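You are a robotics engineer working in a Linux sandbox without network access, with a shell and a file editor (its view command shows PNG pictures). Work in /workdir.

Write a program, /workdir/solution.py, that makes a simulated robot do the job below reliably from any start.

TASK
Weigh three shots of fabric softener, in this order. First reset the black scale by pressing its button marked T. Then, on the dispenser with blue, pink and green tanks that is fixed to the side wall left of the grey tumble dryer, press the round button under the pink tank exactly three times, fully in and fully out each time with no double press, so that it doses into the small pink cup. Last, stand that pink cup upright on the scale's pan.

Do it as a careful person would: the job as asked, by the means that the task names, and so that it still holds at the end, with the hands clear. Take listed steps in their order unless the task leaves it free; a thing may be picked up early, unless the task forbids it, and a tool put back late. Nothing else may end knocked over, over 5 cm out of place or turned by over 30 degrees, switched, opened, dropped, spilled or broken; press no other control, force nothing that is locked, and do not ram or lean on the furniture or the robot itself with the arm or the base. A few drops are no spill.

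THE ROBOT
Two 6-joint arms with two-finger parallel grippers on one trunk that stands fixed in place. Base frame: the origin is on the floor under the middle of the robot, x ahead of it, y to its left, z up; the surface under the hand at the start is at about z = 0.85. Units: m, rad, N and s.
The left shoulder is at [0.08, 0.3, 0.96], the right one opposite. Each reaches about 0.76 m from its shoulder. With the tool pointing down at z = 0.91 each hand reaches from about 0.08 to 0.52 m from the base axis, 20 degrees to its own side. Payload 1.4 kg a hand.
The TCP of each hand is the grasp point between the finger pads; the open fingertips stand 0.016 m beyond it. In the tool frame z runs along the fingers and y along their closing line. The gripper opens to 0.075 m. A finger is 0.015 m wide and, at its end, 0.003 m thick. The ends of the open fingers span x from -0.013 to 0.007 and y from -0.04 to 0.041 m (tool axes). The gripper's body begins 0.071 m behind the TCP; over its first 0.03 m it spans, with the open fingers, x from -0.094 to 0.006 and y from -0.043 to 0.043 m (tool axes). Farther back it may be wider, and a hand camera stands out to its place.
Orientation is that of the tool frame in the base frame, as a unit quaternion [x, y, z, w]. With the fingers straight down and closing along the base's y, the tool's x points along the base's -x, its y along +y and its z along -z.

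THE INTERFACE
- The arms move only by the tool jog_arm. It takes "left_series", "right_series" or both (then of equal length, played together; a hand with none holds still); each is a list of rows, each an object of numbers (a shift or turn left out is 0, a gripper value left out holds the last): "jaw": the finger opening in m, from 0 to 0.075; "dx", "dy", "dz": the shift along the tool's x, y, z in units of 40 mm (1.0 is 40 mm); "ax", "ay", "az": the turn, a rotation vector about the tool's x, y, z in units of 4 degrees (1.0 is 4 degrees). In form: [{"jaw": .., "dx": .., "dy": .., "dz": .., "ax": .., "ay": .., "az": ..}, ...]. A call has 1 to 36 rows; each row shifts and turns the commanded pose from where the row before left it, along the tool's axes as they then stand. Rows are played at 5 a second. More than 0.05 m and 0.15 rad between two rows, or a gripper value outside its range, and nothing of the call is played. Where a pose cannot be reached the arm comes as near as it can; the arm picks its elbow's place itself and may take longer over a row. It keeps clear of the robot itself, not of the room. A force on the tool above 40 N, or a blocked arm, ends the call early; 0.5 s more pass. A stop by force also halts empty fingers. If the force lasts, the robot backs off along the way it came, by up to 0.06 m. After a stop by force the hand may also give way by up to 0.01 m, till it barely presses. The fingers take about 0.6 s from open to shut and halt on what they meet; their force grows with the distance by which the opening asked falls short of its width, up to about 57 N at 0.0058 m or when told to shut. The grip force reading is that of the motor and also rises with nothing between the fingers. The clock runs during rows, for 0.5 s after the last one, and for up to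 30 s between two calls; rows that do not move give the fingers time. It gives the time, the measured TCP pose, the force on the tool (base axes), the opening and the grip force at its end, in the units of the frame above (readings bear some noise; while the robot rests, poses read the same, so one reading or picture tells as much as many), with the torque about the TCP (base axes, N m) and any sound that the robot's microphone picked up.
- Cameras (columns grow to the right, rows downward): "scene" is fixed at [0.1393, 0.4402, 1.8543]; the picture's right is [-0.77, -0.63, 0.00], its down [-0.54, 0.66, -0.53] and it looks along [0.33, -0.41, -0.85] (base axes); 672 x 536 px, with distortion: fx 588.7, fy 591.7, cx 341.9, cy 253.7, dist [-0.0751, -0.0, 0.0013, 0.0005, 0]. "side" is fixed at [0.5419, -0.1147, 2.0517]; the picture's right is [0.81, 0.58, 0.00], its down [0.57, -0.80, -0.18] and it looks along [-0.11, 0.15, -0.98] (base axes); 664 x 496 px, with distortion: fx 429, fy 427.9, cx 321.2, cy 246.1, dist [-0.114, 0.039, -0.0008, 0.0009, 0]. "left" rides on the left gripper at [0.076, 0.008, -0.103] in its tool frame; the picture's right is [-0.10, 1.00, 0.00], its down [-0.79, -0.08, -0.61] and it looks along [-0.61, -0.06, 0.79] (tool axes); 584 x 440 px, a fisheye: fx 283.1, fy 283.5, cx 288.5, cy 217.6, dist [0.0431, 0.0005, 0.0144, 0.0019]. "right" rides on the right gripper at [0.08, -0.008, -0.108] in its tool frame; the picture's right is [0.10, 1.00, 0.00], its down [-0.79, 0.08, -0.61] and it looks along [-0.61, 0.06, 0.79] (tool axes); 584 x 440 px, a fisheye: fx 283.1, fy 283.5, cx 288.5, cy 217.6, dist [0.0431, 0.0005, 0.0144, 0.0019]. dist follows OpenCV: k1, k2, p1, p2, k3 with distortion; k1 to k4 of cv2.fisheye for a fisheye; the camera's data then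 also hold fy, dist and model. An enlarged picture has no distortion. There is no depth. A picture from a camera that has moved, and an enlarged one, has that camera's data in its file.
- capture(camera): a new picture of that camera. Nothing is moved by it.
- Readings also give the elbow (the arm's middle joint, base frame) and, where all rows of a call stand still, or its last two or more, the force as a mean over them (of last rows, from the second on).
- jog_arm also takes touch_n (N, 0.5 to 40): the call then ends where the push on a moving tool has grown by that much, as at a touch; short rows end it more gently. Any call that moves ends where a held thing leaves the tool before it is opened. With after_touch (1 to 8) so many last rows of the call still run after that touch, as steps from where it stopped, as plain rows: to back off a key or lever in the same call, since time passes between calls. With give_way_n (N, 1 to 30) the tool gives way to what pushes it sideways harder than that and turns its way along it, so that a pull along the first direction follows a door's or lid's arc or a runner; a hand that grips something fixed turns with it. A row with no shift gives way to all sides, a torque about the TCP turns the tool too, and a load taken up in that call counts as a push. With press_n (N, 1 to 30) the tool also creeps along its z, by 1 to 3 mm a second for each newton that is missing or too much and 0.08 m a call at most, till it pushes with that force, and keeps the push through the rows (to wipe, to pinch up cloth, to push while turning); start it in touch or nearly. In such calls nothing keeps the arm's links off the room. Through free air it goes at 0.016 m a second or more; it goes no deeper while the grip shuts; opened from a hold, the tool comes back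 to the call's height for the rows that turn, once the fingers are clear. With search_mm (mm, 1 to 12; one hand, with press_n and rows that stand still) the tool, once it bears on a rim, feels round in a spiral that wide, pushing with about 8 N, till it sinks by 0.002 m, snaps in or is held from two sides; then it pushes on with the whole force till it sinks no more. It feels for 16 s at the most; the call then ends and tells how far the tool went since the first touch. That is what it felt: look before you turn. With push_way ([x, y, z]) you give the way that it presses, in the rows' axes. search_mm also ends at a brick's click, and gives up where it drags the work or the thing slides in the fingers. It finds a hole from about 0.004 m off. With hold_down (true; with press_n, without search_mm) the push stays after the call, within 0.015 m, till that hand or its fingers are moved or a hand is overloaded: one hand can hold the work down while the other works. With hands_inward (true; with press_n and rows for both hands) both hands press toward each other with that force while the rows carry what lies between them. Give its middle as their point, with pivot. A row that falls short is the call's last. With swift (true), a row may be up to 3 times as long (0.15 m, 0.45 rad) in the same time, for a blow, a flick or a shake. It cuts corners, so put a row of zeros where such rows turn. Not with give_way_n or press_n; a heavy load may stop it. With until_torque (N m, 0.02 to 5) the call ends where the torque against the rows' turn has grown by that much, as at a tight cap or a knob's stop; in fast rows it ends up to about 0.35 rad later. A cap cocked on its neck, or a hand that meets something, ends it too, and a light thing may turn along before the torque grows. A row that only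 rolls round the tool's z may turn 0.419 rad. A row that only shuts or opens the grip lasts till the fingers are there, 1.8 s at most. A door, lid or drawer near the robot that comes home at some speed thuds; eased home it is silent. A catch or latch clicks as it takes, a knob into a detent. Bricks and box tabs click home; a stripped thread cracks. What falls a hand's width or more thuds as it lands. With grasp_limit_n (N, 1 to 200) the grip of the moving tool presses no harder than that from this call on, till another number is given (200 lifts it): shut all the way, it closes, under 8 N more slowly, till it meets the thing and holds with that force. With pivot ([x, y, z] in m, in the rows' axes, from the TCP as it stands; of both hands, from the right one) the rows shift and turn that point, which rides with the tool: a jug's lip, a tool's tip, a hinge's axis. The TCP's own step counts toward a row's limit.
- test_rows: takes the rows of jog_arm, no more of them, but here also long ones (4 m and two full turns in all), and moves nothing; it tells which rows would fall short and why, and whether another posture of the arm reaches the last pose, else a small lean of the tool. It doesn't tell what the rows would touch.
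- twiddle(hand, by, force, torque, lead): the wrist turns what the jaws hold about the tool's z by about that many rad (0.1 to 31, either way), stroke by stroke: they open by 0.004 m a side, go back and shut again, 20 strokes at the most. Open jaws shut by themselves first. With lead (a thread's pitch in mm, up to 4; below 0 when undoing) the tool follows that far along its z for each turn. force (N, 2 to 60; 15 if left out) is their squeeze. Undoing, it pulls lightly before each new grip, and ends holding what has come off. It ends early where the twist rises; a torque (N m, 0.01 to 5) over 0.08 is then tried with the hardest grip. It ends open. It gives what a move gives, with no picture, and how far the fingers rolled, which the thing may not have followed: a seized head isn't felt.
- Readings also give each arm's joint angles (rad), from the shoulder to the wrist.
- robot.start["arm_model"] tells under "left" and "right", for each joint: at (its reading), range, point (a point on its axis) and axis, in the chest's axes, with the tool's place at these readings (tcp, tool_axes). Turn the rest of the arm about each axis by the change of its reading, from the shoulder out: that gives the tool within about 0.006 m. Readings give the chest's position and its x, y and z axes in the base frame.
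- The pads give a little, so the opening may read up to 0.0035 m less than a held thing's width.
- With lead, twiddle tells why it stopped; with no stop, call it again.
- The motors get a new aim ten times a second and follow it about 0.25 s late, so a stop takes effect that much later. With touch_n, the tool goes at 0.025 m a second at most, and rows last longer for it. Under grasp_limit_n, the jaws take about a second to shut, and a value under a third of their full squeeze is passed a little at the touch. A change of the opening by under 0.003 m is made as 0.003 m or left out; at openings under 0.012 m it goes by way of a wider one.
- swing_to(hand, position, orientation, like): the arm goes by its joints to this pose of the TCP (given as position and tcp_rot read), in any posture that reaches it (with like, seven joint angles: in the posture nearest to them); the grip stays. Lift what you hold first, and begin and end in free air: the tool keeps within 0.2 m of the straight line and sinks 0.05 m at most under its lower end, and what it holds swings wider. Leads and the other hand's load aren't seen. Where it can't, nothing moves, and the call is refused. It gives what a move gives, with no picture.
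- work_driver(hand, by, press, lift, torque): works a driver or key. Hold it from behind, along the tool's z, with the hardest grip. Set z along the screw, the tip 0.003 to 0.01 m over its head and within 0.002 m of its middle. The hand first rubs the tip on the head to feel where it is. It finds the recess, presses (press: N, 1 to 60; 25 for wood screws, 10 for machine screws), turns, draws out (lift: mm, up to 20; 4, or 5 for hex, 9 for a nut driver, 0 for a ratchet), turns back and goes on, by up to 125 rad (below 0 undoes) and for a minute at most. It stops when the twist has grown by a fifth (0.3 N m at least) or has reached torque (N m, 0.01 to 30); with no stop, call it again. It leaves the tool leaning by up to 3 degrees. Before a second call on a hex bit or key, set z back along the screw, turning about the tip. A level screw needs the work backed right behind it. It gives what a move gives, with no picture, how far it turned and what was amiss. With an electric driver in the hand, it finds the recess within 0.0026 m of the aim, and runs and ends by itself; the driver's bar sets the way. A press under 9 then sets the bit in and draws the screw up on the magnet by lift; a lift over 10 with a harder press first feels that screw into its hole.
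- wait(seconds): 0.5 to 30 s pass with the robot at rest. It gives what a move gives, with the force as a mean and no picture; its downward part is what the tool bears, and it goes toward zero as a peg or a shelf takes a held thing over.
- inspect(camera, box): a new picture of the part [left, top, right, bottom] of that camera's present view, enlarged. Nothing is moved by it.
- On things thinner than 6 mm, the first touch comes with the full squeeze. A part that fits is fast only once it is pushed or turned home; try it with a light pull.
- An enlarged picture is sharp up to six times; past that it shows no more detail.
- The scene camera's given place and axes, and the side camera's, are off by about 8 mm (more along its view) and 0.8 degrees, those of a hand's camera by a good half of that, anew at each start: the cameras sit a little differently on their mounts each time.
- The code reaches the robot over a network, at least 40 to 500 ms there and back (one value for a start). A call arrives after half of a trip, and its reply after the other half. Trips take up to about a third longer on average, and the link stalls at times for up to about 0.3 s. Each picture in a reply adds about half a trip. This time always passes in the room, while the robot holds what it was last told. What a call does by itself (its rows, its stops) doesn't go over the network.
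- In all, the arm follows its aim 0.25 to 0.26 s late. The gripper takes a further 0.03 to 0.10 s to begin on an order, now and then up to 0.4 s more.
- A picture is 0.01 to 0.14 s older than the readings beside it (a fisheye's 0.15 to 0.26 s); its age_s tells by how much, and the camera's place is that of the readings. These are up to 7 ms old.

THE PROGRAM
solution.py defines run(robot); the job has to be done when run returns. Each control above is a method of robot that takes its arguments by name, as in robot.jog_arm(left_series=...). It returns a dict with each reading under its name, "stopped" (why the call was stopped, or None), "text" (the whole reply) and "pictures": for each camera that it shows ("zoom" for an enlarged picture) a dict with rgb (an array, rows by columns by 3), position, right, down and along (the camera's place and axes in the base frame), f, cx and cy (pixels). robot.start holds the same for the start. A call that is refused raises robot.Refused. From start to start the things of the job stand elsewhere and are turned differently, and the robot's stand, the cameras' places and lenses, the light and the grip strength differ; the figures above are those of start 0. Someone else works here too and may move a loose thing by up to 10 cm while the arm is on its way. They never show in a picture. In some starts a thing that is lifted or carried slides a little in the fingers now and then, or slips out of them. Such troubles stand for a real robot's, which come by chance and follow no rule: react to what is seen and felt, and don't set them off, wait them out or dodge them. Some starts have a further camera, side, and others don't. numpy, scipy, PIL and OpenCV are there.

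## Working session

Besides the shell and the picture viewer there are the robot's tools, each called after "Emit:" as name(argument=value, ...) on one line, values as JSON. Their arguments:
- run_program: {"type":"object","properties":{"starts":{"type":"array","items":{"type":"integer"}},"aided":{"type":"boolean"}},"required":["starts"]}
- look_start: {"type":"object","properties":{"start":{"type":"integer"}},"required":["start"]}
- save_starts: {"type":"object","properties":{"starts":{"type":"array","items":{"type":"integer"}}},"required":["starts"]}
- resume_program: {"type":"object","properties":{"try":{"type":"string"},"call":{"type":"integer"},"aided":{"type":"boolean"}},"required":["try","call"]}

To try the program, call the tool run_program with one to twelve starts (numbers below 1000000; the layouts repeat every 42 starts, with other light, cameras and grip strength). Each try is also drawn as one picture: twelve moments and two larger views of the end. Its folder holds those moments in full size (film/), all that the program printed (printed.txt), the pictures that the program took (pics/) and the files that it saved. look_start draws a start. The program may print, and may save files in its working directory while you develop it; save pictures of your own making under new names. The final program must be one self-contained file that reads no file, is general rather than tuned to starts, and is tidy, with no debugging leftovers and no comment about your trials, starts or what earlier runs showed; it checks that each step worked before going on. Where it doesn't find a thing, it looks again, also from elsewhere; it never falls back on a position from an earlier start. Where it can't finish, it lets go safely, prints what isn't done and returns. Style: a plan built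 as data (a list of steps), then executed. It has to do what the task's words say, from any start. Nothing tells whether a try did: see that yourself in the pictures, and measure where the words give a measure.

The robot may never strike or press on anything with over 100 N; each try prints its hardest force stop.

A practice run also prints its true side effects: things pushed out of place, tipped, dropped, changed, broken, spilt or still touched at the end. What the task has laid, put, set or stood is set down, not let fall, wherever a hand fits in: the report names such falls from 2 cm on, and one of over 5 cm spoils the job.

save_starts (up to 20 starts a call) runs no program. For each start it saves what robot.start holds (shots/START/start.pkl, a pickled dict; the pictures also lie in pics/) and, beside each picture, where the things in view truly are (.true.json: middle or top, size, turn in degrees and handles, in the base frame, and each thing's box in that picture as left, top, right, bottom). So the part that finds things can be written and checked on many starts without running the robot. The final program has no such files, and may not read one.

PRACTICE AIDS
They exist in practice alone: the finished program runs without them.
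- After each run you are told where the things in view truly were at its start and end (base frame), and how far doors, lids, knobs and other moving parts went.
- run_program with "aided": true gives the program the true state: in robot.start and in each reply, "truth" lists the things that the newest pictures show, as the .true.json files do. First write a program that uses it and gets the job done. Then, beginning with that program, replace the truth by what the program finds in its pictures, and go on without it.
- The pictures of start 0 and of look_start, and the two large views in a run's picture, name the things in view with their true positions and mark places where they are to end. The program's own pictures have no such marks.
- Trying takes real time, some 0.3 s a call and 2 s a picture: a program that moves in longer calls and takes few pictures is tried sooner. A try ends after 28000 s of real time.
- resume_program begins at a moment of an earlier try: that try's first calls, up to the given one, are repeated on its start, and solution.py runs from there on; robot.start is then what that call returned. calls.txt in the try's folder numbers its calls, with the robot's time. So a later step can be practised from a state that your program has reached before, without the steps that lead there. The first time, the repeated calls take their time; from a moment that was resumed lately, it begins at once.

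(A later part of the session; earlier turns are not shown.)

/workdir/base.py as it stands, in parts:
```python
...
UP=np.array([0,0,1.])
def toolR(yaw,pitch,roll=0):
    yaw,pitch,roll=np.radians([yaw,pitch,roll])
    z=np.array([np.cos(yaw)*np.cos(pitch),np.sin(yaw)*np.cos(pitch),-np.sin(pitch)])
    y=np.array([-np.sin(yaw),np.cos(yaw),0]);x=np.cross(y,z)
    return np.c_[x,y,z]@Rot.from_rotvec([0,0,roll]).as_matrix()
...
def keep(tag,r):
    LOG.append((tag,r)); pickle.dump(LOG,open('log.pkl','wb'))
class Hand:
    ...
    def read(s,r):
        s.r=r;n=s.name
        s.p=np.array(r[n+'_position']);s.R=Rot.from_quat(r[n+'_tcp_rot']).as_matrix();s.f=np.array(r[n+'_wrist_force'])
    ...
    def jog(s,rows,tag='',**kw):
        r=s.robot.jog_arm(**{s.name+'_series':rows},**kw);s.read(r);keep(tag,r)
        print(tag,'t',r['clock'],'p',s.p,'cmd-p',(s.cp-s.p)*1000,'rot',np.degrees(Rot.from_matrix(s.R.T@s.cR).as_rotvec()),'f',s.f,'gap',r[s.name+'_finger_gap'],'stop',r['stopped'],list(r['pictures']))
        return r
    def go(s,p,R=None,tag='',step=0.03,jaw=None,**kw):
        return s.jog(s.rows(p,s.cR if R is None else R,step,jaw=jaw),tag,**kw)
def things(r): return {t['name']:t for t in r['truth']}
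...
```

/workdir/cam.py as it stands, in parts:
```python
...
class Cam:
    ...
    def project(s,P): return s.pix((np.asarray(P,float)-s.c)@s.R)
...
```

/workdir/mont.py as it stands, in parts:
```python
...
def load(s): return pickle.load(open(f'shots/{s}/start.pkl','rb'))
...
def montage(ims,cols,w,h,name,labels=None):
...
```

View /workdir/my/f.png

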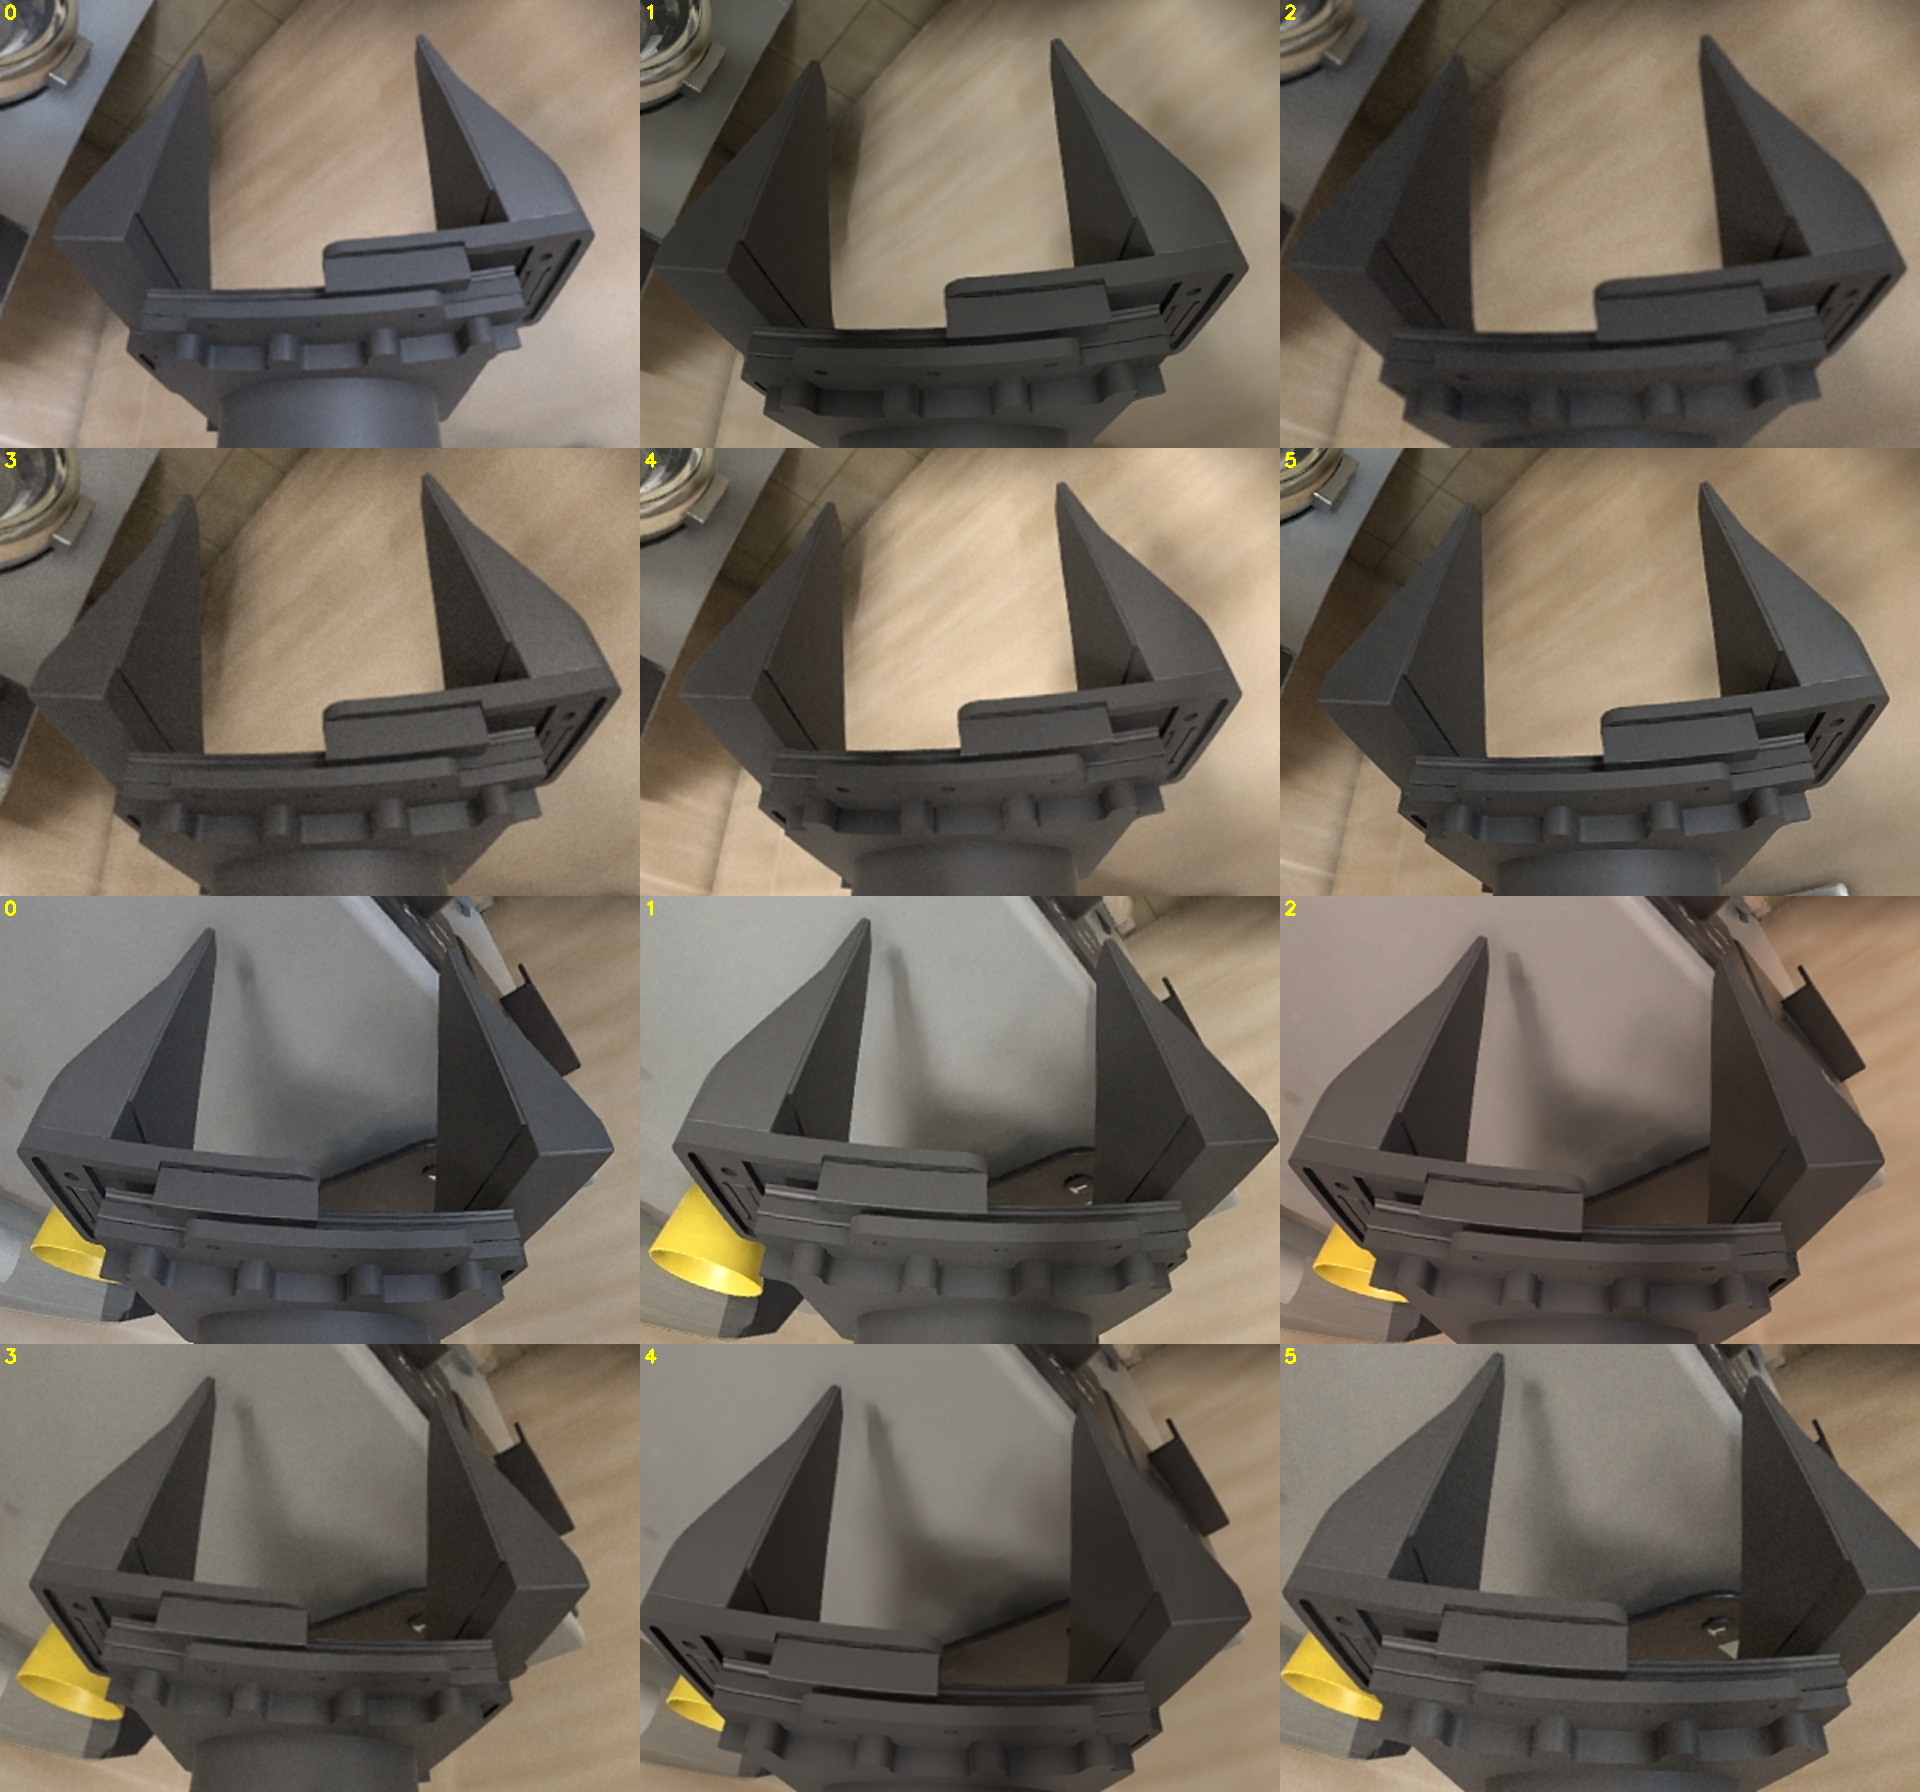

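```bash
cd /workdir; cat > e4.py <<'E'
def cap(robot,c,tag=None):
    r=robot.capture(camera=c);keep(tag or 'cap'+c,r);return r
def zb(robot,c,box,tag):
    r=robot.inspect(camera=c,box=box);keep(tag,r);return r
def run(robot):
    T=things(robot.start)
    b=np.array(T['softener dispenser button']['handles'][0]);t=np.array(T['powder scale tare button']['handles'][0])
    L=Hand(robot,'left');R=Hand(robot,'right')
    R.go(R.p+UP*0.1,tag='Rup')
    R.go(t+np.array([-0.02,-0.04,0.17]),toolR(5,68),'Rview');R.jog([{}]);cap(robot,'right');zb(robot,'right',[140,0,400,260],'zscale')
    R.go(t+np.array([-0.0,-0.02,0.09]),toolR(5,68),'Rview');R.jog([{}]);cap(robot,'right');zb(robot,'right',[240,0,420,180],'zT')
    R.go(np.array([0.45,-0.25,1.1]),toolR(0,20),'Rwall');R.jog([{}]);cap(robot,'right');zb(robot,'right',[70,140,330,400],'zf');zb(robot,'right',[250,140,510,400],'zf');
    R.jog([{'jaw':0.03},{},{}]);cap(robot,'right');zb(robot,'right',[160,140,420,400],'zf')
    R.jog([{'jaw':0.0},{},{}]);cap(robot,'right');zb(robot,'right',[160,140,420,400],'zf')
    L.go(np.array([0.30,0.2,1.05]),toolR(-20,50),'Lup')
    L.go(b-V*0.2+UP*0.1,toolR(25,25),'Lview',jaw=0.0);L.jog([{}]);cap(robot,'left');zb(robot,'left',[170,0,430,260],'zd')
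    L.go(b-V*0.12+UP*0.02,toolR(30,30),'Lview');L.jog([{}]);cap(robot,'left');zb(robot,'left',[170,0,430,260],'zd')
    L.go(b-V*0.1+UP*0.14,toolR(30,15),'Lview');L.jog([{}]);cap(robot,'left');zb(robot,'left',[170,0,430,260],'zd')
    L.go(b-V*0.12+U*0.15,toolR(-25,10),'Lside',jaw=0.075)
    R.go(L.p+np.array([-0.1,-0.22,0.02]),toolR(60,35),'Rlook',jaw=0.075);R.jog([{}]);cap(robot,'right');zb(robot,'right',[170,20,430,280],'zh')
E
cat base.py cam.py e4.py > solution.py
```

```text
(no output)
```

Emit:
run_program(starts=[1], aided=true)

```text
start 1: the program ran to its end; ended at 32 s after 38 calls; force stops 0; side effects: none; picture: runs/006_start1/film.png
truly, at the start (base frame, m): powder scale tare button middle [0.544, -0.226, 0.869], slid to -0.0 (shut 0.0, open 0.002); softener dispenser button middle [0.558, 0.303, 1.172], slid to -0.0 (shut 0.0, open 0.005); softener cup middle [0.571, 0.317, 1.03], turned -135.0 degrees; powder scale pan top [0.656, -0.26, 0.868], turned -135.0 degrees; tumble dryer program dial middle [0.403, -0.255, 0.776], turned to 0.0 degrees (shut 0.0, open 315.0); tumble dryer power button middle [0.3, -0.37, 0.76], slid to -0.0 (shut 0.0, open 0.002); powder scale middle [0.643, -0.247, 0.859], turned -135.0 degrees; tumble dryer water tank middle [0.592, -0.184, 0.768], slid to 0.0 (shut 0.0, open 0.2); tumble dryer start button middle [0.225, -0.445, 0.76], slid to -0.0 (shut 0.0, open 0.002); powder cup middle [0.665, -0.467, 0.88], turned -135.0 degrees; dehumidifier button middle [0.233, 0.403, 0.563], slid to -0.0 (shut 0.0, open 0.003); detergent dispenser button middle [0.498, 0.363, 1.172], slid to -0.0 (shut 0.0, open 0.005); dehumidifier plug middle [0.331, 0.642, 0.7], turned -45.0 degrees;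 soap dispenser button middle [0.618, 0.243, 1.172], slid to -0.0 (shut 0.0, open 0.005); hand vacuum middle [0.722, -0.579, 0.926], turned -135.0 degrees; washing machine soap drawer middle [0.164, -0.652, 0.77], slid to 0.0 (shut 0.0, open 0.2)
truly, at the end (base frame, m): powder scale tare button middle [0.544, -0.226, 0.869], slid to -0.0 (shut 0.0, open 0.002); softener dispenser button middle [0.558, 0.303, 1.172], slid to -0.0 (shut 0.0, open 0.005); softener cup middle [0.571, 0.317, 1.03], turned -135.0 degrees; powder scale pan top [0.656, -0.26, 0.868], turned -135.0 degrees; soap dispenser button middle [0.618, 0.243, 1.172], slid to -0.0 (shut 0.0, open 0.005); detergent dispenser button middle [0.498, 0.363, 1.172], slid to -0.0 (shut 0.0, open 0.005); powder scale middle [0.643, -0.247, 0.859], turned -135.0 degrees; tumble dryer program dial middle [0.403, -0.255, 0.776], turned to 0.0 degrees (shut 0.0, open 315.0); tumble dryer water tank middle [0.592, -0.184, 0.768], slid to 0.0 (shut 0.0, open 0.2)
truly, parts that move: powder scale tare button slides from 0 (shut) to 2 (open) mm: -0 at the start, -0 to -0 on the way, -0 at the end; softener dispenser button slides from 0 (shut) to 5 (open) mm: -0 at the start, -0 to -0 on the way, -0 at the end; tumble dryer program dial turns from 0 (shut) to 315 (open) degrees: 0 at the start, 0 to 0 on the way, 0 at the end; tumble dryer power button slides from 0 (shut) to 2 (open) mm: -0 at the start, -0 to -0 on the way, -0 at the end; tumble dryer water tank slides from 0 (shut) to 200 (open) mm: 0 at the start, 0 to 0 on the way, 0 at the end; tumble dryer start button slides from 0 (shut) to 2 (open) mm: -0 at the start, -0 to -0 on the way, -0 at the end; dehumidifier button slides from 0 (shut) to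 3 (open) mm: -0 at the start, -0 to -0 on the way, -0 at the end; detergent dispenser button slides from 0 (shut) to 5 (open) mm: -0 at the start, -0 to -0 on the way, -0 at the end
2] cmd-p [0.7 0.6 2.2] rot [ 0.0031 -0.6871 -0.1173] f [-3.1  0.2 -3.3] gap 0.0749 stop None []
Rview t 3.1 p [ 0.5247 -0.2664  1.0409] cmd-p [-0.7  0.4  0.1] rot [ 0.0035  0.2879 -0.3259] f [-10.7  -1.7  -5.7] gap 0.0749 stop None []
 t 3.9 p [ 0.5244 -0.2665  1.0411] cmd-p [-0.4  0.5 -0.1] rot [ 0.0035  0.2879 -0.3259] f [-8.4 -0.2 -4.9] gap 0.0749 stop None []
Rview t 5.6 p [ 0.5436 -0.2469  0.9543] cmd-p [0.4 0.9 6.7] rot [ 0.2336 -0.9903 -0.0308] f [7.3 0.4 2. ] gap 0.0749 stop None []
 t 6.4 p [ 0.5438 -0.2468  0.9543] cmd-p [0.2 0.8 6.7] rot [ 0.341  -0.8729 -0.0517] f [7.8 0.3 1.1] gap 0.0749 stop None []
Rwall t 9.1 p [ 0.4494 -0.2474  1.0996] cmd-p [ 0.6 -2.6  0.4] rot [-0.0281 -0.6169  0.1596] f [2.4 1.7 3.4] gap 0.0749 stop None []
 t 9.9 p [ 0.4493 -0.2473  1.0995] cmd-p [ 0.7 -2.7  0.5] rot [-0.0281 -0.6169  0.1596] f [2.8 0.1 1.5] gap 0.0749 stop None []
 t 12.2 p [ 0.4493 -0.2475  1.0994] cmd-p [ 0.7 -2.5  0.6] rot [ 0.     -0.3633  0.    ] f [ 1.4 -0.7  0.2] gap 0.0302 stop None []
 t 14.0 p [ 0.4497 -0.2472  1.0992] cmd-p [ 0.3 -2.8  0.8] rot [ 0.0939 -0.2038 -0.0657] f [ 0.3 -0.1  0.5] gap 0.0 stop None []
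Lup t 16.5 p [0.2963 0.2    1.0439] cmd-p [3.7 0.  6.1] rot [-0.0822 -1.2182 -0.1132] f [-0.8  1.9 -3.9] gap 0.0749 stop None []
Lview t 18.9 p [0.408 0.165 1.255] cmd-p [ 6.5786 -4.4214 17.    ] rot [-3.2699 -1.7153 -1.9721] f [ 1.7 -0.9  1.8] gap 0.0 stop None []
 t 19.8 p [0.408 0.165 1.255] cmd-p [ 6.5786 -4.4214 17.    ] rot [-3.1145 -1.7072 -1.9373] f [1.2 0.2 1.4] gap 0.0 stop None []
Lview t 21.6 p [0.4665 0.2181 1.1709] cmd-p [ 4.6472 -0.9528 21.1   ] rot [-2.4859 -1.6074 -2.3699] f [ 3.7 -3.8  4.7] gap 0.0 stop None []
 t 22.5 p [0.4665 0.2182 1.1708] cmd-p [ 4.6472 -1.0528 21.2   ] rot [-2.4859 -1.6074 -2.3699] f [ 1.9 -3.3  3.2] gap 0.0 stop None []
Lview t 24.6 p [0.481  0.2312 1.291 ] cmd-p [ 4.2893  0.0893 21.    ] rot [-3.4652 -1.4722 -1.2505] f [ 3.1 -2.   5.8] gap 0.0 stop None []
 t 25.5 p [0.4811 0.2312 1.2907] cmd-p [ 4.1893  0.0893 21.3   ] rot [-3.4652 -1.4722 -1.2505] f [-0.9  1.1 -0.4] gap 0.0 stop None []
Lside t 28.4 p [0.5609 0.1018 1.1536] cmd-p [16.3132  9.2812 18.4   ] rot [-3.3991 -0.9096  0.3765] f [ 4.  -2.8  3.8] gap 0.0749 stop None []
Rlook t 31.1 p [ 0.4621 -0.1167  1.1752] cmd-p [-1.2 -1.5 -1.6] rot [-0.7963  0.0355 -0.0956] f [-7.2 -1.6 -8.5] gap 0.0749 stop None []
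 t 31.9 p [ 0.462  -0.1167  1.1753] cmd-p [-1.1 -1.5 -1.7] rot [-0.7963  0.0355 -0.0956] f [-4.3 -1.4 -4.2] gap 0.0749 stop None []
```

```bash
cd /workdir; python3 -c "
import pickle
L=pickle.load(open('runs/006_start1/log.pkl','rb'))
for t,r in L:
    if t=='Lview': print(r['text'][-600:],r['left_joint angles']);break
from mont import montage
z=[r['pictures']['zoom']['rgb'] for t,r in L if 'zoom' in r['pictures']]
print([a.shape for a in z])
montage(z[:6],3,640,640,'my/a.png');montage(z[6:],3,640,640,'my/b.png')
"
```

```text
pproached as far as the arm can: row 9 (row 9: joint 4 at its end (1 is at the shoulder); short by 0.022 m and 0.07 rad)
right_position: [0.4497, -0.2472, 1.0993]
right_tcp_rot: [0.0, 0.82, 0.001, 0.572]
right_wrist_force: [0.7, 1.1, 0.2]
right_wrist_torque: [0.0, -0.02, 0.04]
right_finger_gap: 0.0
right_gripper_force: 38.7
right_joint angles: [0.209, -0.335, 0.0, 2.089, 0.178, 1.766, 0.073]
right_elbow: [-0.0061, -0.314, 1.209]
left joints allow a turn about the tool's z of: [0.175, -1.396]
chest position: [-0.0002, -0.0, 0.9601]
chest axes: [[1.0, 0.0, 0.0], [0.0, 1.0, 0.0], [0.0, 0.0, 1.0]] [0.674, 0.309, 0.0, 0.517, 1.534, 2.456, 0.656]
[(584, 584, 3), (584, 584, 3), (584, 584, 3), (584, 584, 3), (584, 584, 3), (584, 584, 3), (584, 584, 3), (584, 584, 3), (584, 584, 3), (584, 584, 3)]
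```

View /workdir/my/a.png

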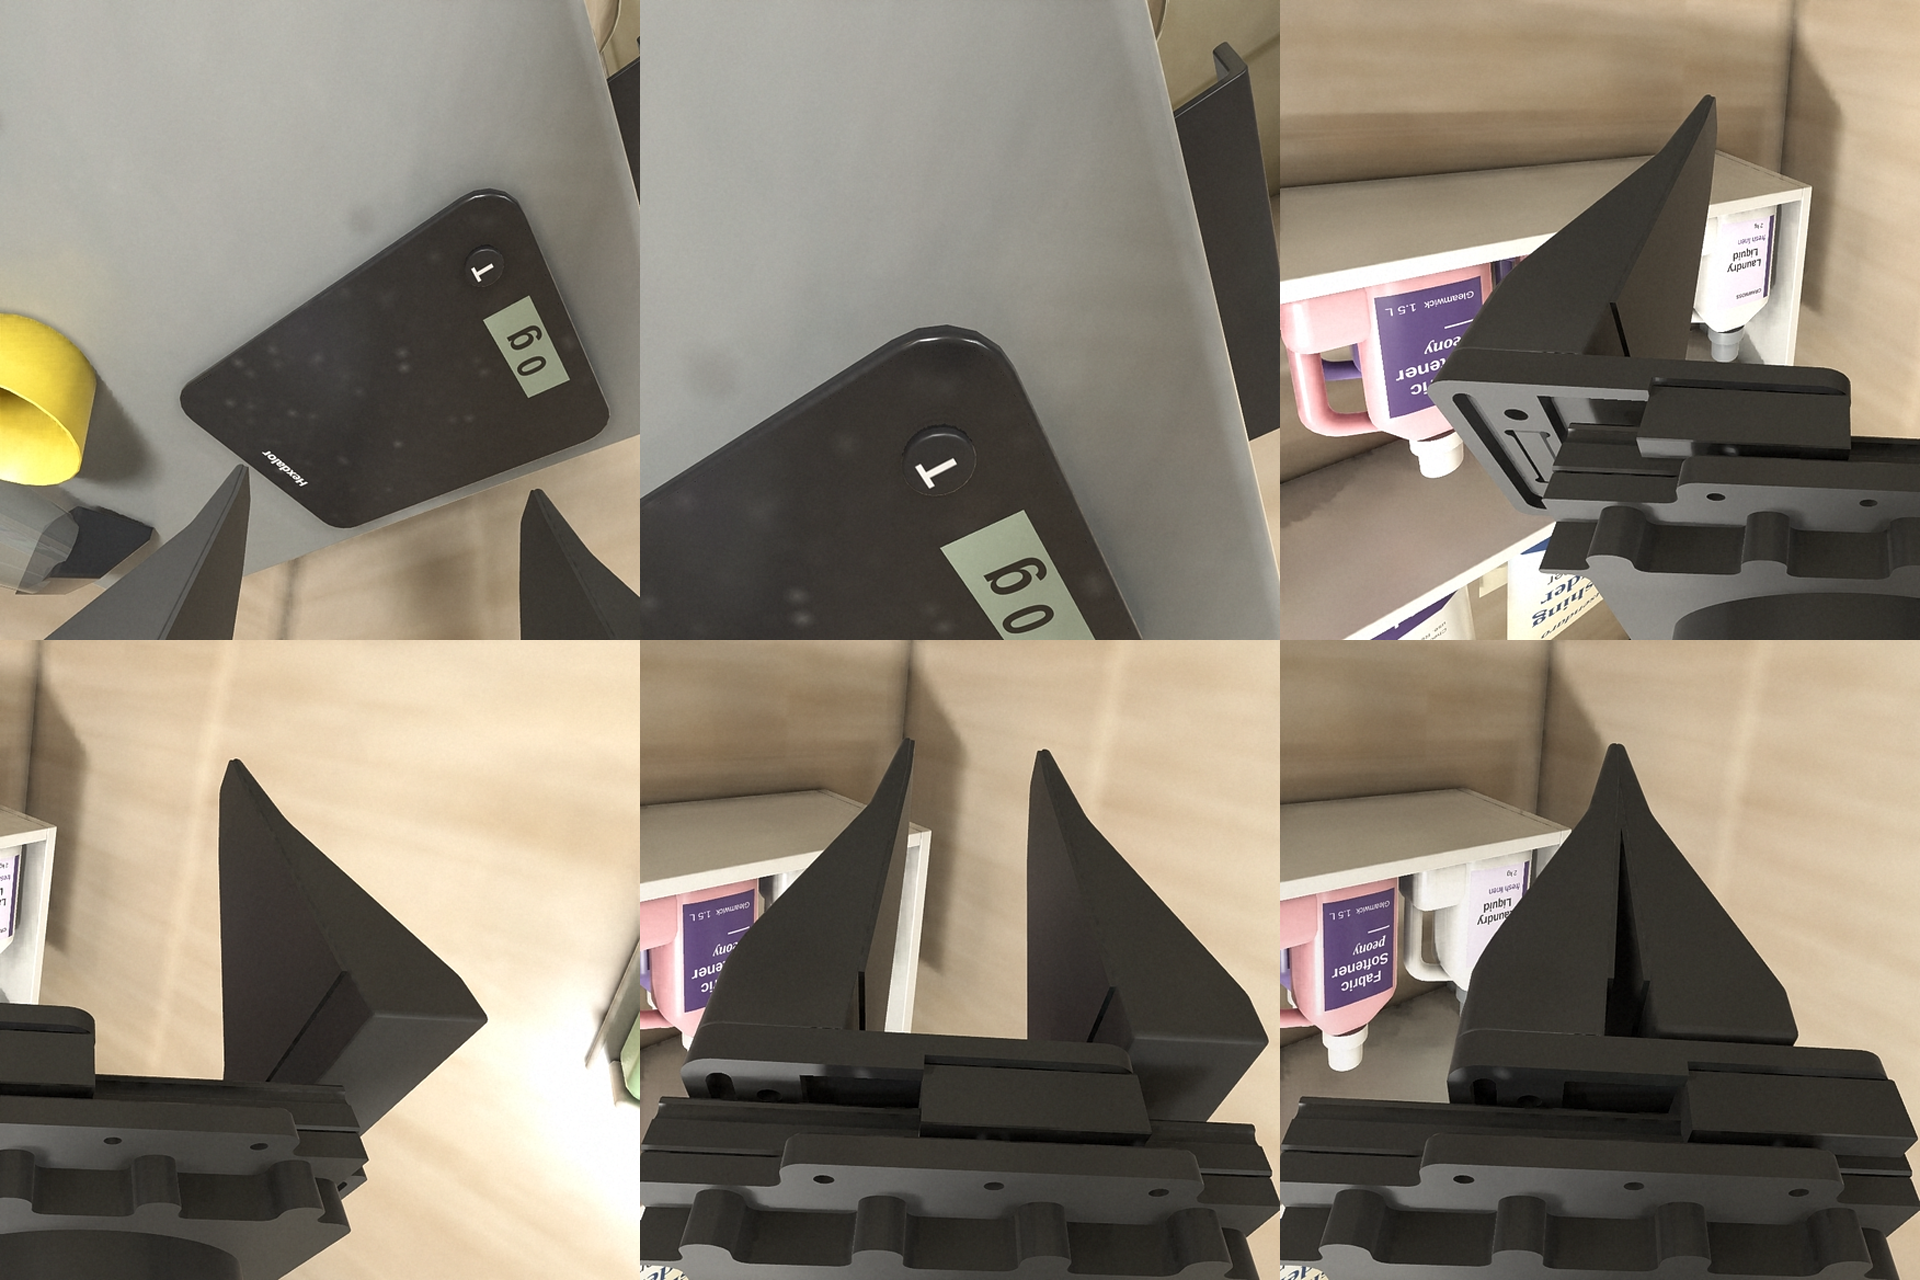

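View /workdir/my/b.png

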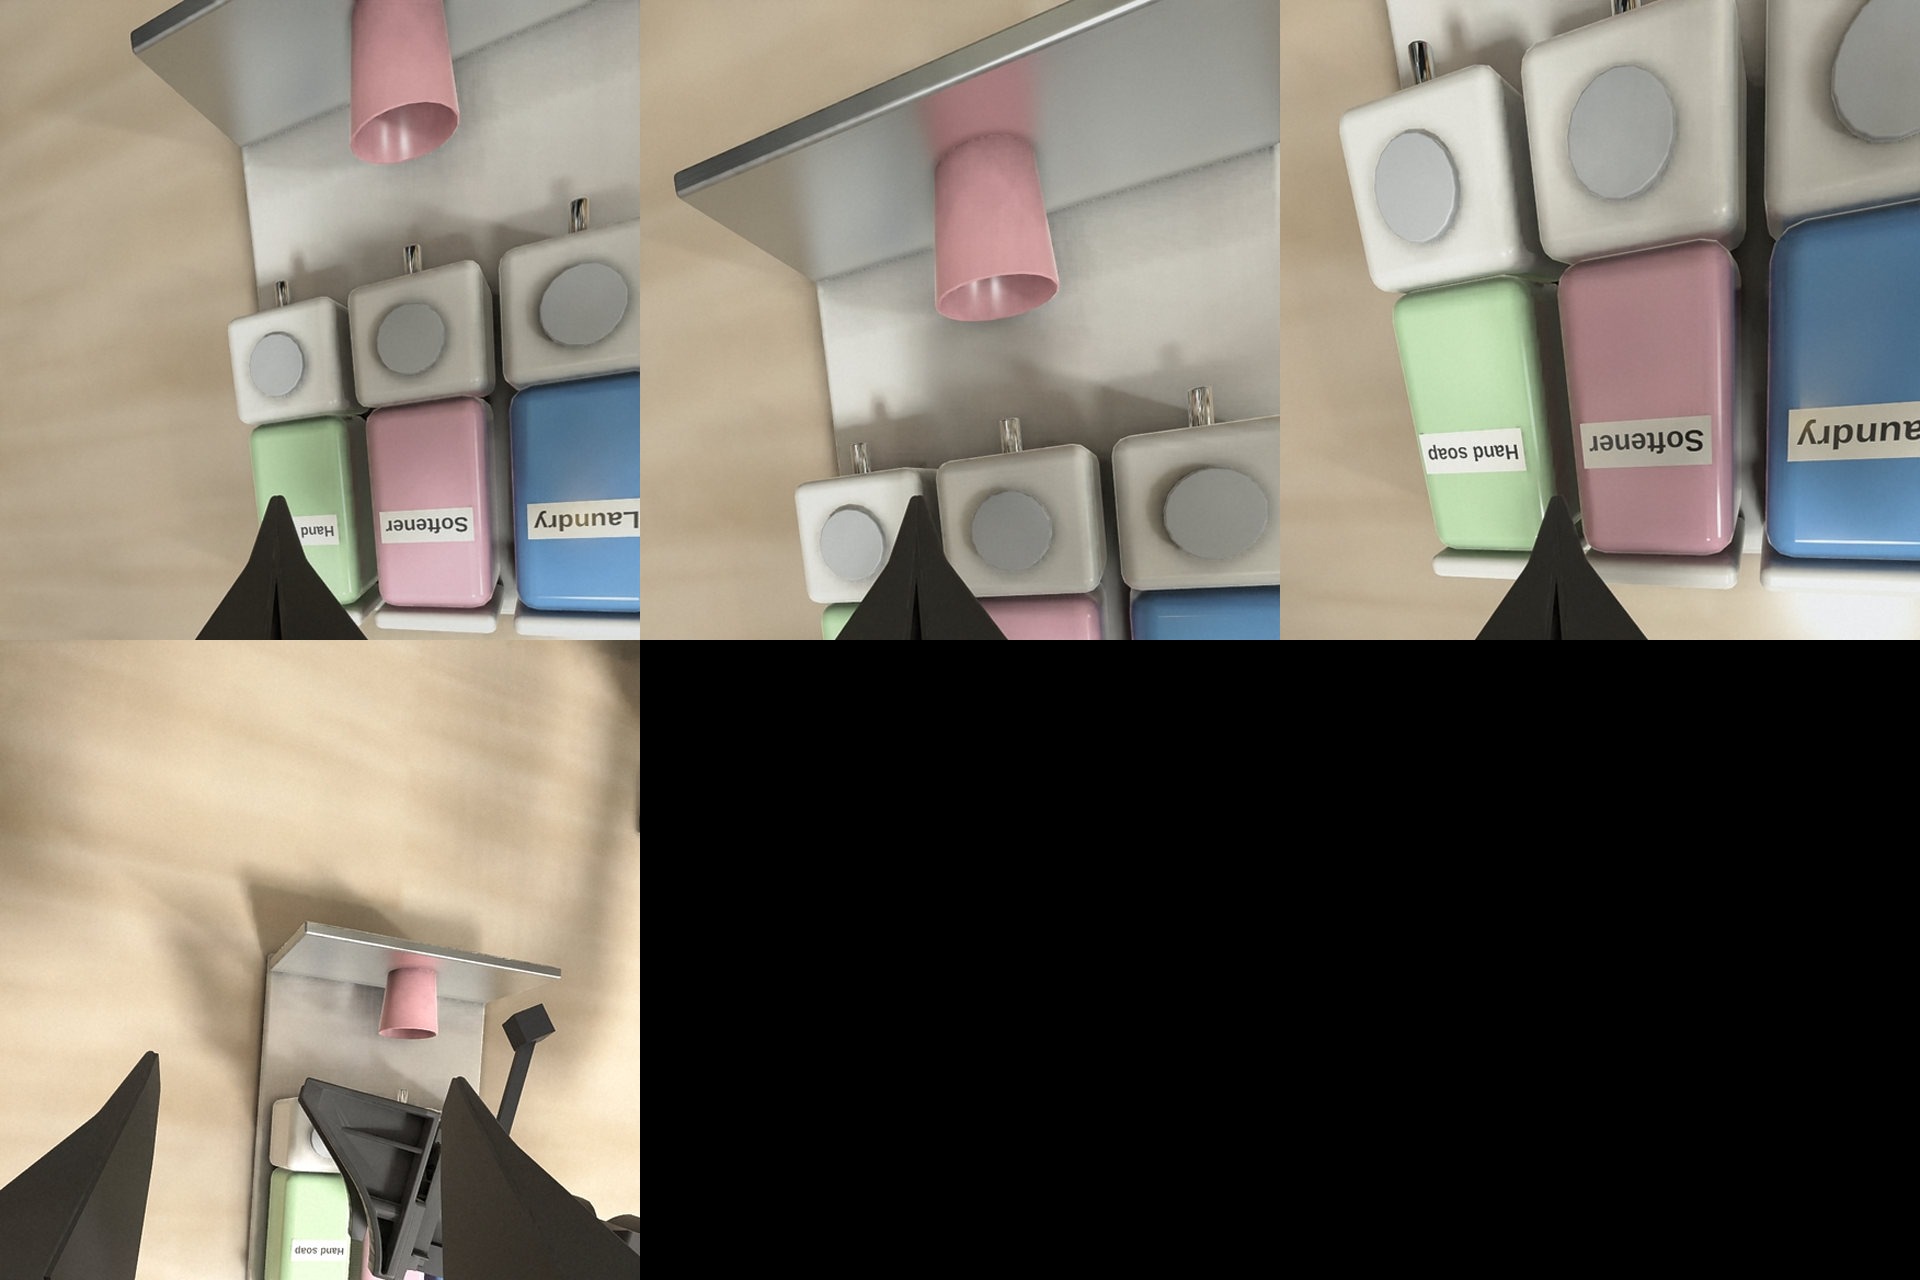

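```bash
cd /workdir; cat > t3.py <<'E'
import pickle,numpy as np
from cam import *
from scipy.optimize import least_squares
from scipy.spatial.transform import Rotation as Rot
np.set_printoptions(precision=4,suppress=True,linewidth=160)
L=pickle.load(open('runs/006_start1/log.pkl','rb'))
Z=[r for t,r in L if 'zoom' in r['pictures']]
k=584/640
def uv(p): return (np.array(p,float)+.5)*k-.5
# fingers
obs={'tip':[(2,-1,(429,96)),(3,1,(235,120)),(4,-1,(270,99)),(4,1,(403,110)),(5,0,(337,104))],
'knee':[(2,-1,(375,163)),(3,1,(288,182)),(4,-1,(233,164)),(4,1,(447,180)),(5,-1,(307,170)),(5,1,(368,176))],
'shoulder':[(2,-1,(185,332)),(3,1,(460,337)),(4,-1,(78,330)),(4,1,(611,352)),(5,-1,(192,332)),(5,1,(506,356))],
'corner':[(3,1,(488,380)),(4,1,(628,402)),(5,1,(518,396))],
'in1':[(2,-1,(436,135)),(3,1,(220,155)),(4,1,(390,145))],
}
for n,o in obs.items():
    def res(x):
        out=[]
        for i,s,p in o:
            r=Z[i];C=Cam(r['pictures']['zoom']);R=Rot.from_quat(r['right_tcp_rot']).as_matrix()
            P=np.array([x[0],s*(x[1]+r['right_finger_gap']/2)+x[3],x[2]])
            out+=list(C.project(R@P+r['right_position'])-uv(p))
        return out+[x[3]*200]
    r=least_squares(res,[0,0,0,0]);print(n,r.x,np.abs(r.fun).max())
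U=np.array([1,-1,0])/2**.5;V=np.array([1,1,0])/2**.5;B=np.c_[U,V,[0,0,1]];b=np.array([0.556,0.302,1.172])
names=['ny','nz','tw','ty','tz','tzb','py','lw','ly','l0','l1']
def pts(s):
    return {'g':(.085,0,0),'p':(0,0,0),'b':(-.085,0,0),'ng':(.085,s['ny'],s['nz']),'np':(0,s['ny'],s['nz']),'nb':(-.085,s['ny'],s['nz']),
    'tf':(s['tw'],s['ty'],s['tz']),'tfb':(s['tw'],s['ty'],s['tzb']),'tb':(s['tw'],s['py'],s['tz']),'tb2':(-s['tw'],s['py'],s['tz']),
    **{f'l{c}{i}':(x0+sx*s['lw'],s['ly'],s[z]) for c,x0 in (('p',0),('g',.085)) for i,(sx,z) in enumerate([(1,'l0'),(-1,'l0'),(-1,'l1'),(1,'l1')])}}
O={6:{'g':(276,365),'p':(411,338),'b':(583,305),'ng':(281,283),'np':(411,245),'nb':(578,199),'tf':(134,54),'tfb':(131,39),'tb':(243,147),'lp0':(381,511),'lp1':(473,507),'lp2':(474,541),'lp3':(382,543)},
7:{'g':(212,542),'p':(372,531),'b':(576,512),'ng':(221,444),'np':(369,419),'nb':(559,387),'tf':(38,197),'tfb':(35,177),'tb':(177,282),'tb2':(638,143)},
8:{'g':(135,185),'p':(340,132),'ng':(140,42),'lp0':(301,424),'lp1':(429,415),'lp2':(433,464),'lp3':(305,468),'lg0':(139,434),'lg1':(241,428),'lg2':(247,471),'lg3':(146,474)}}
def res(x):
    P=pts(dict(zip(names,x)));out=[]
    for j,(i,o) in enumerate(O.items()):
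        C=Cam(Z[i]['pictures']['zoom']);d=x[len(names)+6*j:][:6];R=Rot.from_rotvec(d[3:]).as_matrix()@B
        for n,p in o.items(): out+=list(C.project(R@P[n]+b+d[:3])-uv(p))
        out+=list(d[:3]/0.02)+list(d[3:]/0.1)
    return out+[(x[4]+0.172)*2000]
r=least_squares(res,[.02,-.05,.135,-.04,-.172,-.178,.09,.03,.008,.1,.12]+[0]*18)
print({n:round(v,4) for n,v in zip(names,r.x)},np.abs(r.fun).max());print(r.x[len(names):].reshape(3,6))
# rectified front
tiles=[]
for j,i in enumerate(O):
    C=Cam(Z[i]['pictures']['zoom']);d=r.x[len(names)+6*j:][:6];R=Rot.from_rotvec(d[3:]).as_matrix()@B
    X,Zz=np.meshgrid(np.arange(-.15,.15,.0005),np.arange(.22,-.08,-.0005))
    m=C.project(np.stack([X,X*0+0.007,Zz],-1)@R.T+b+d[:3]).astype(np.float32)
    t=cv2.remap(C.rgb,m[...,0],m[...,1],1)
    for g in range(0,600,20): t[g,::4]=255;t[::4,g]=255
    t[440]=(255,0,0);t[:,300]=(255,0,0);tiles.append(t)
cv2.imwrite('my/a.png',np.hstack(tiles)[...,::-1])
E
python3 t3.py
```

```text
Traceback (most recent call last):
  File "/workdir/t3.py", line 25, in <module>
    r=least_squares(res,[0,0,0,0]);print(n,r.x,np.abs(r.fun).max())
  File "/workdir/t3.py", line 21, in res
    r=Z[i];C=Cam(r['pictures']['zoom']);R=Rot.from_quat(r['right_tcp_rot']).as_matrix()
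                                                        ~^^^^^^^^^^^^^^^^^
KeyError: 'right_tcp_rot'
```

View /workdir/my/a.png

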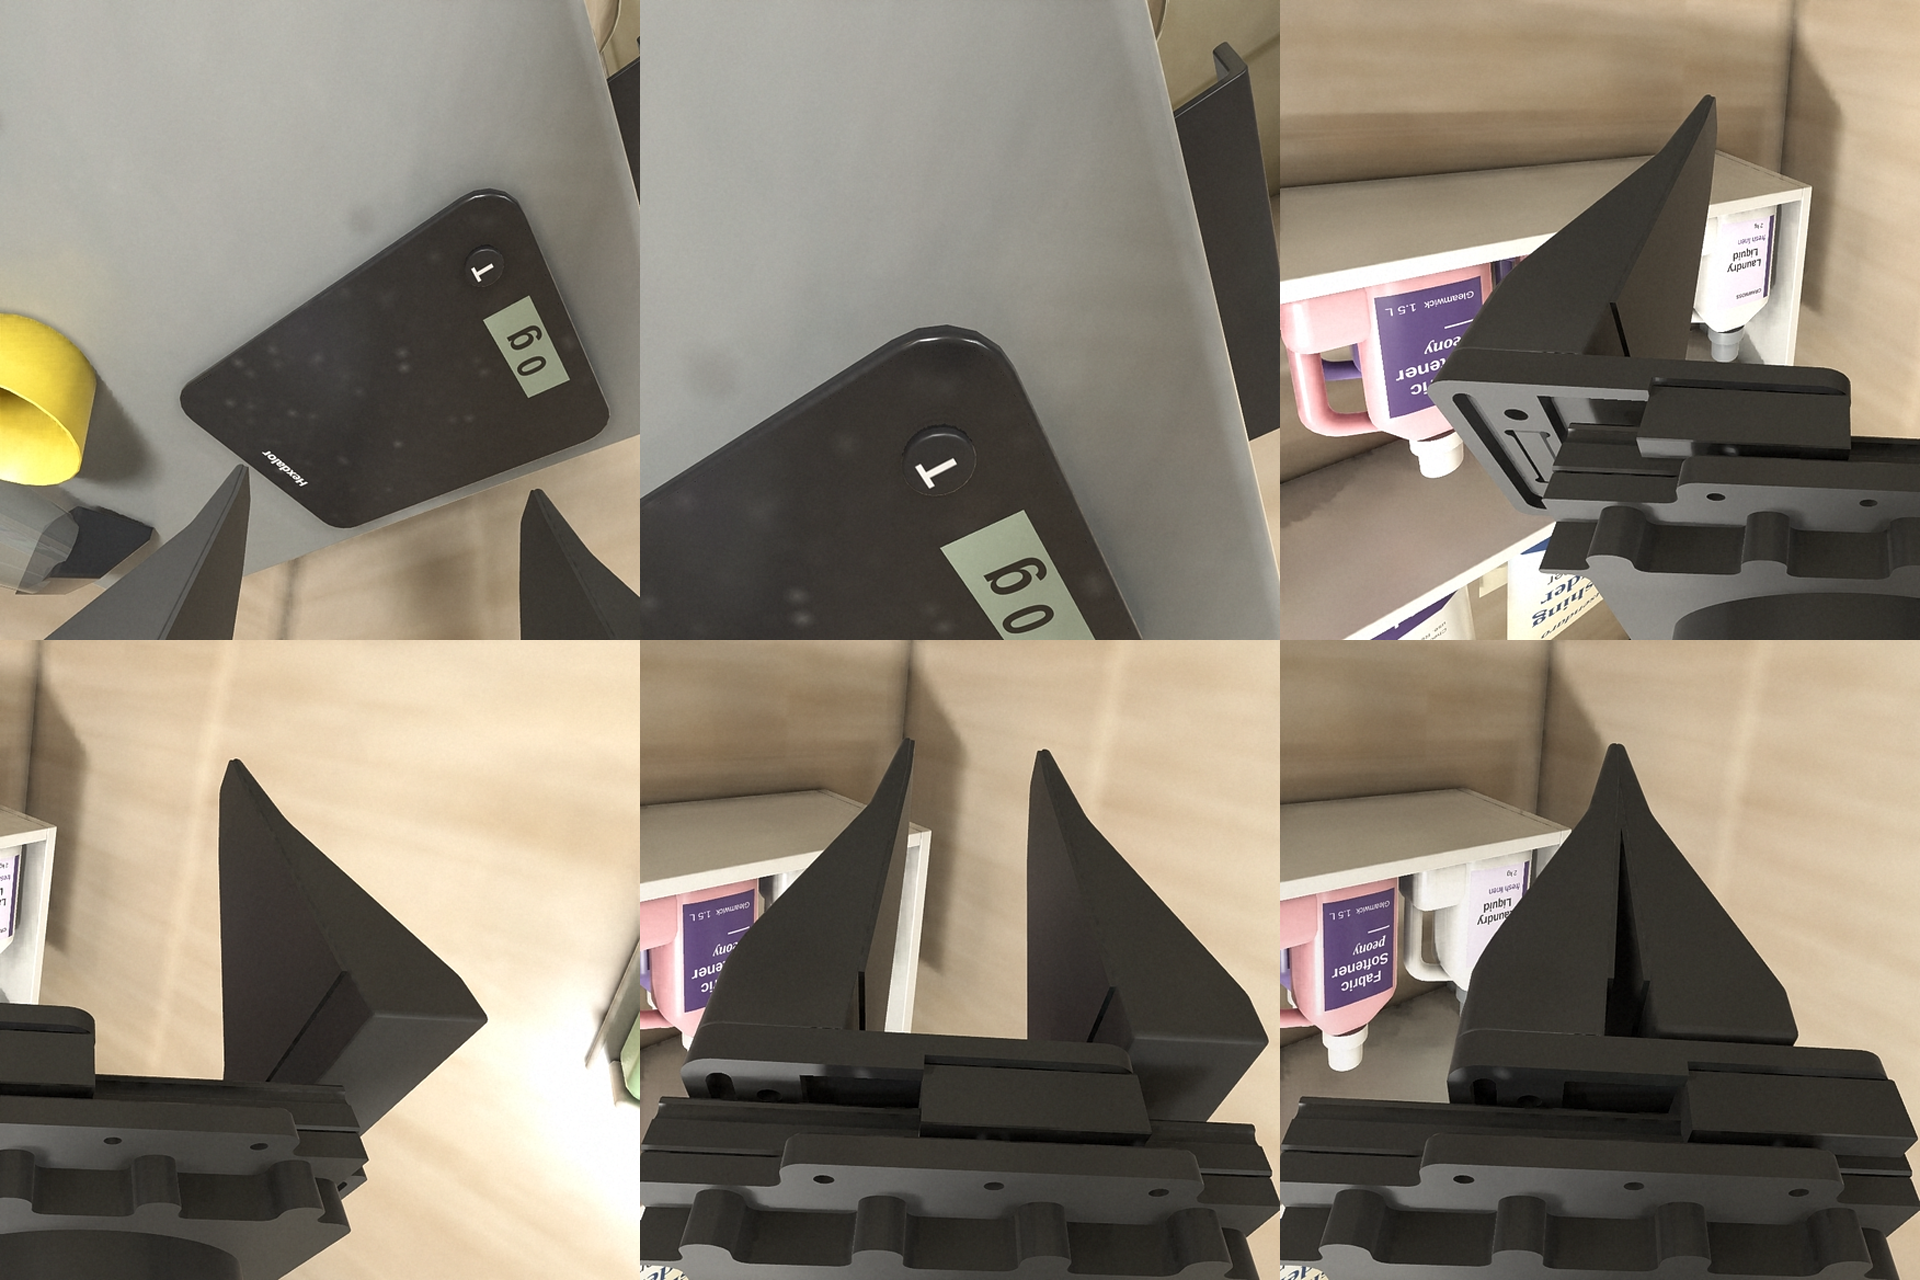

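```bash
cd /workdir; python3 - <<'E'
s=open('t3.py').read()
s=s.replace("Z=[r for t,r in L if 'zoom' in r['pictures']]","Z=[];last={}\nfor t,r in L:\n    last={**last,**r}\n    if 'zoom' in r['pictures']: Z.append(last)\nprint([r.keys() for t,r in L if 'right' in r['pictures']][0])")
open('t3.py','w').write(s)
E
python3 t3.py
```

```text
dict_keys(['stopped', 'text', 'taken', 'truth', 'pictures'])
tip [0.01   0.0012 0.0141 0.003 ] 1.2907564396488596
knee [ 0.0119  0.0062 -0.0163  0.0024] 8.18229148270325
shoulder [ 0.0121  0.0227 -0.0575  0.0024] 27.217800301710554
corner [ 0.011   0.0262 -0.0629 -0.    ] 2.8766849451873213
in1 [-0.0018  0.0001  0.0143  0.0031] 3.537611270636887
{'ny': np.float64(0.0222), 'nz': np.float64(-0.0538), 'tw': np.float64(0.1329), 'ty': np.float64(-0.0365), 'tz': np.float64(-0.172), 'tzb': np.float64(-0.1802), 'py': np.float64(0.0822), 'lw': np.float64(0.0279), 'ly': np.float64(0.0083), 'l0': np.float64(0.099), 'l1': np.float64(0.1191)} 1.8957346863650173
[[ 0.0012 -0.0053  0.0095 -0.0197 -0.014   0.0016]
 [-0.0011 -0.0016  0.0103 -0.009  -0.0213 -0.0059]
 [-0.0006 -0.0035  0.0087 -0.0012 -0.0216 -0.0114]]
```

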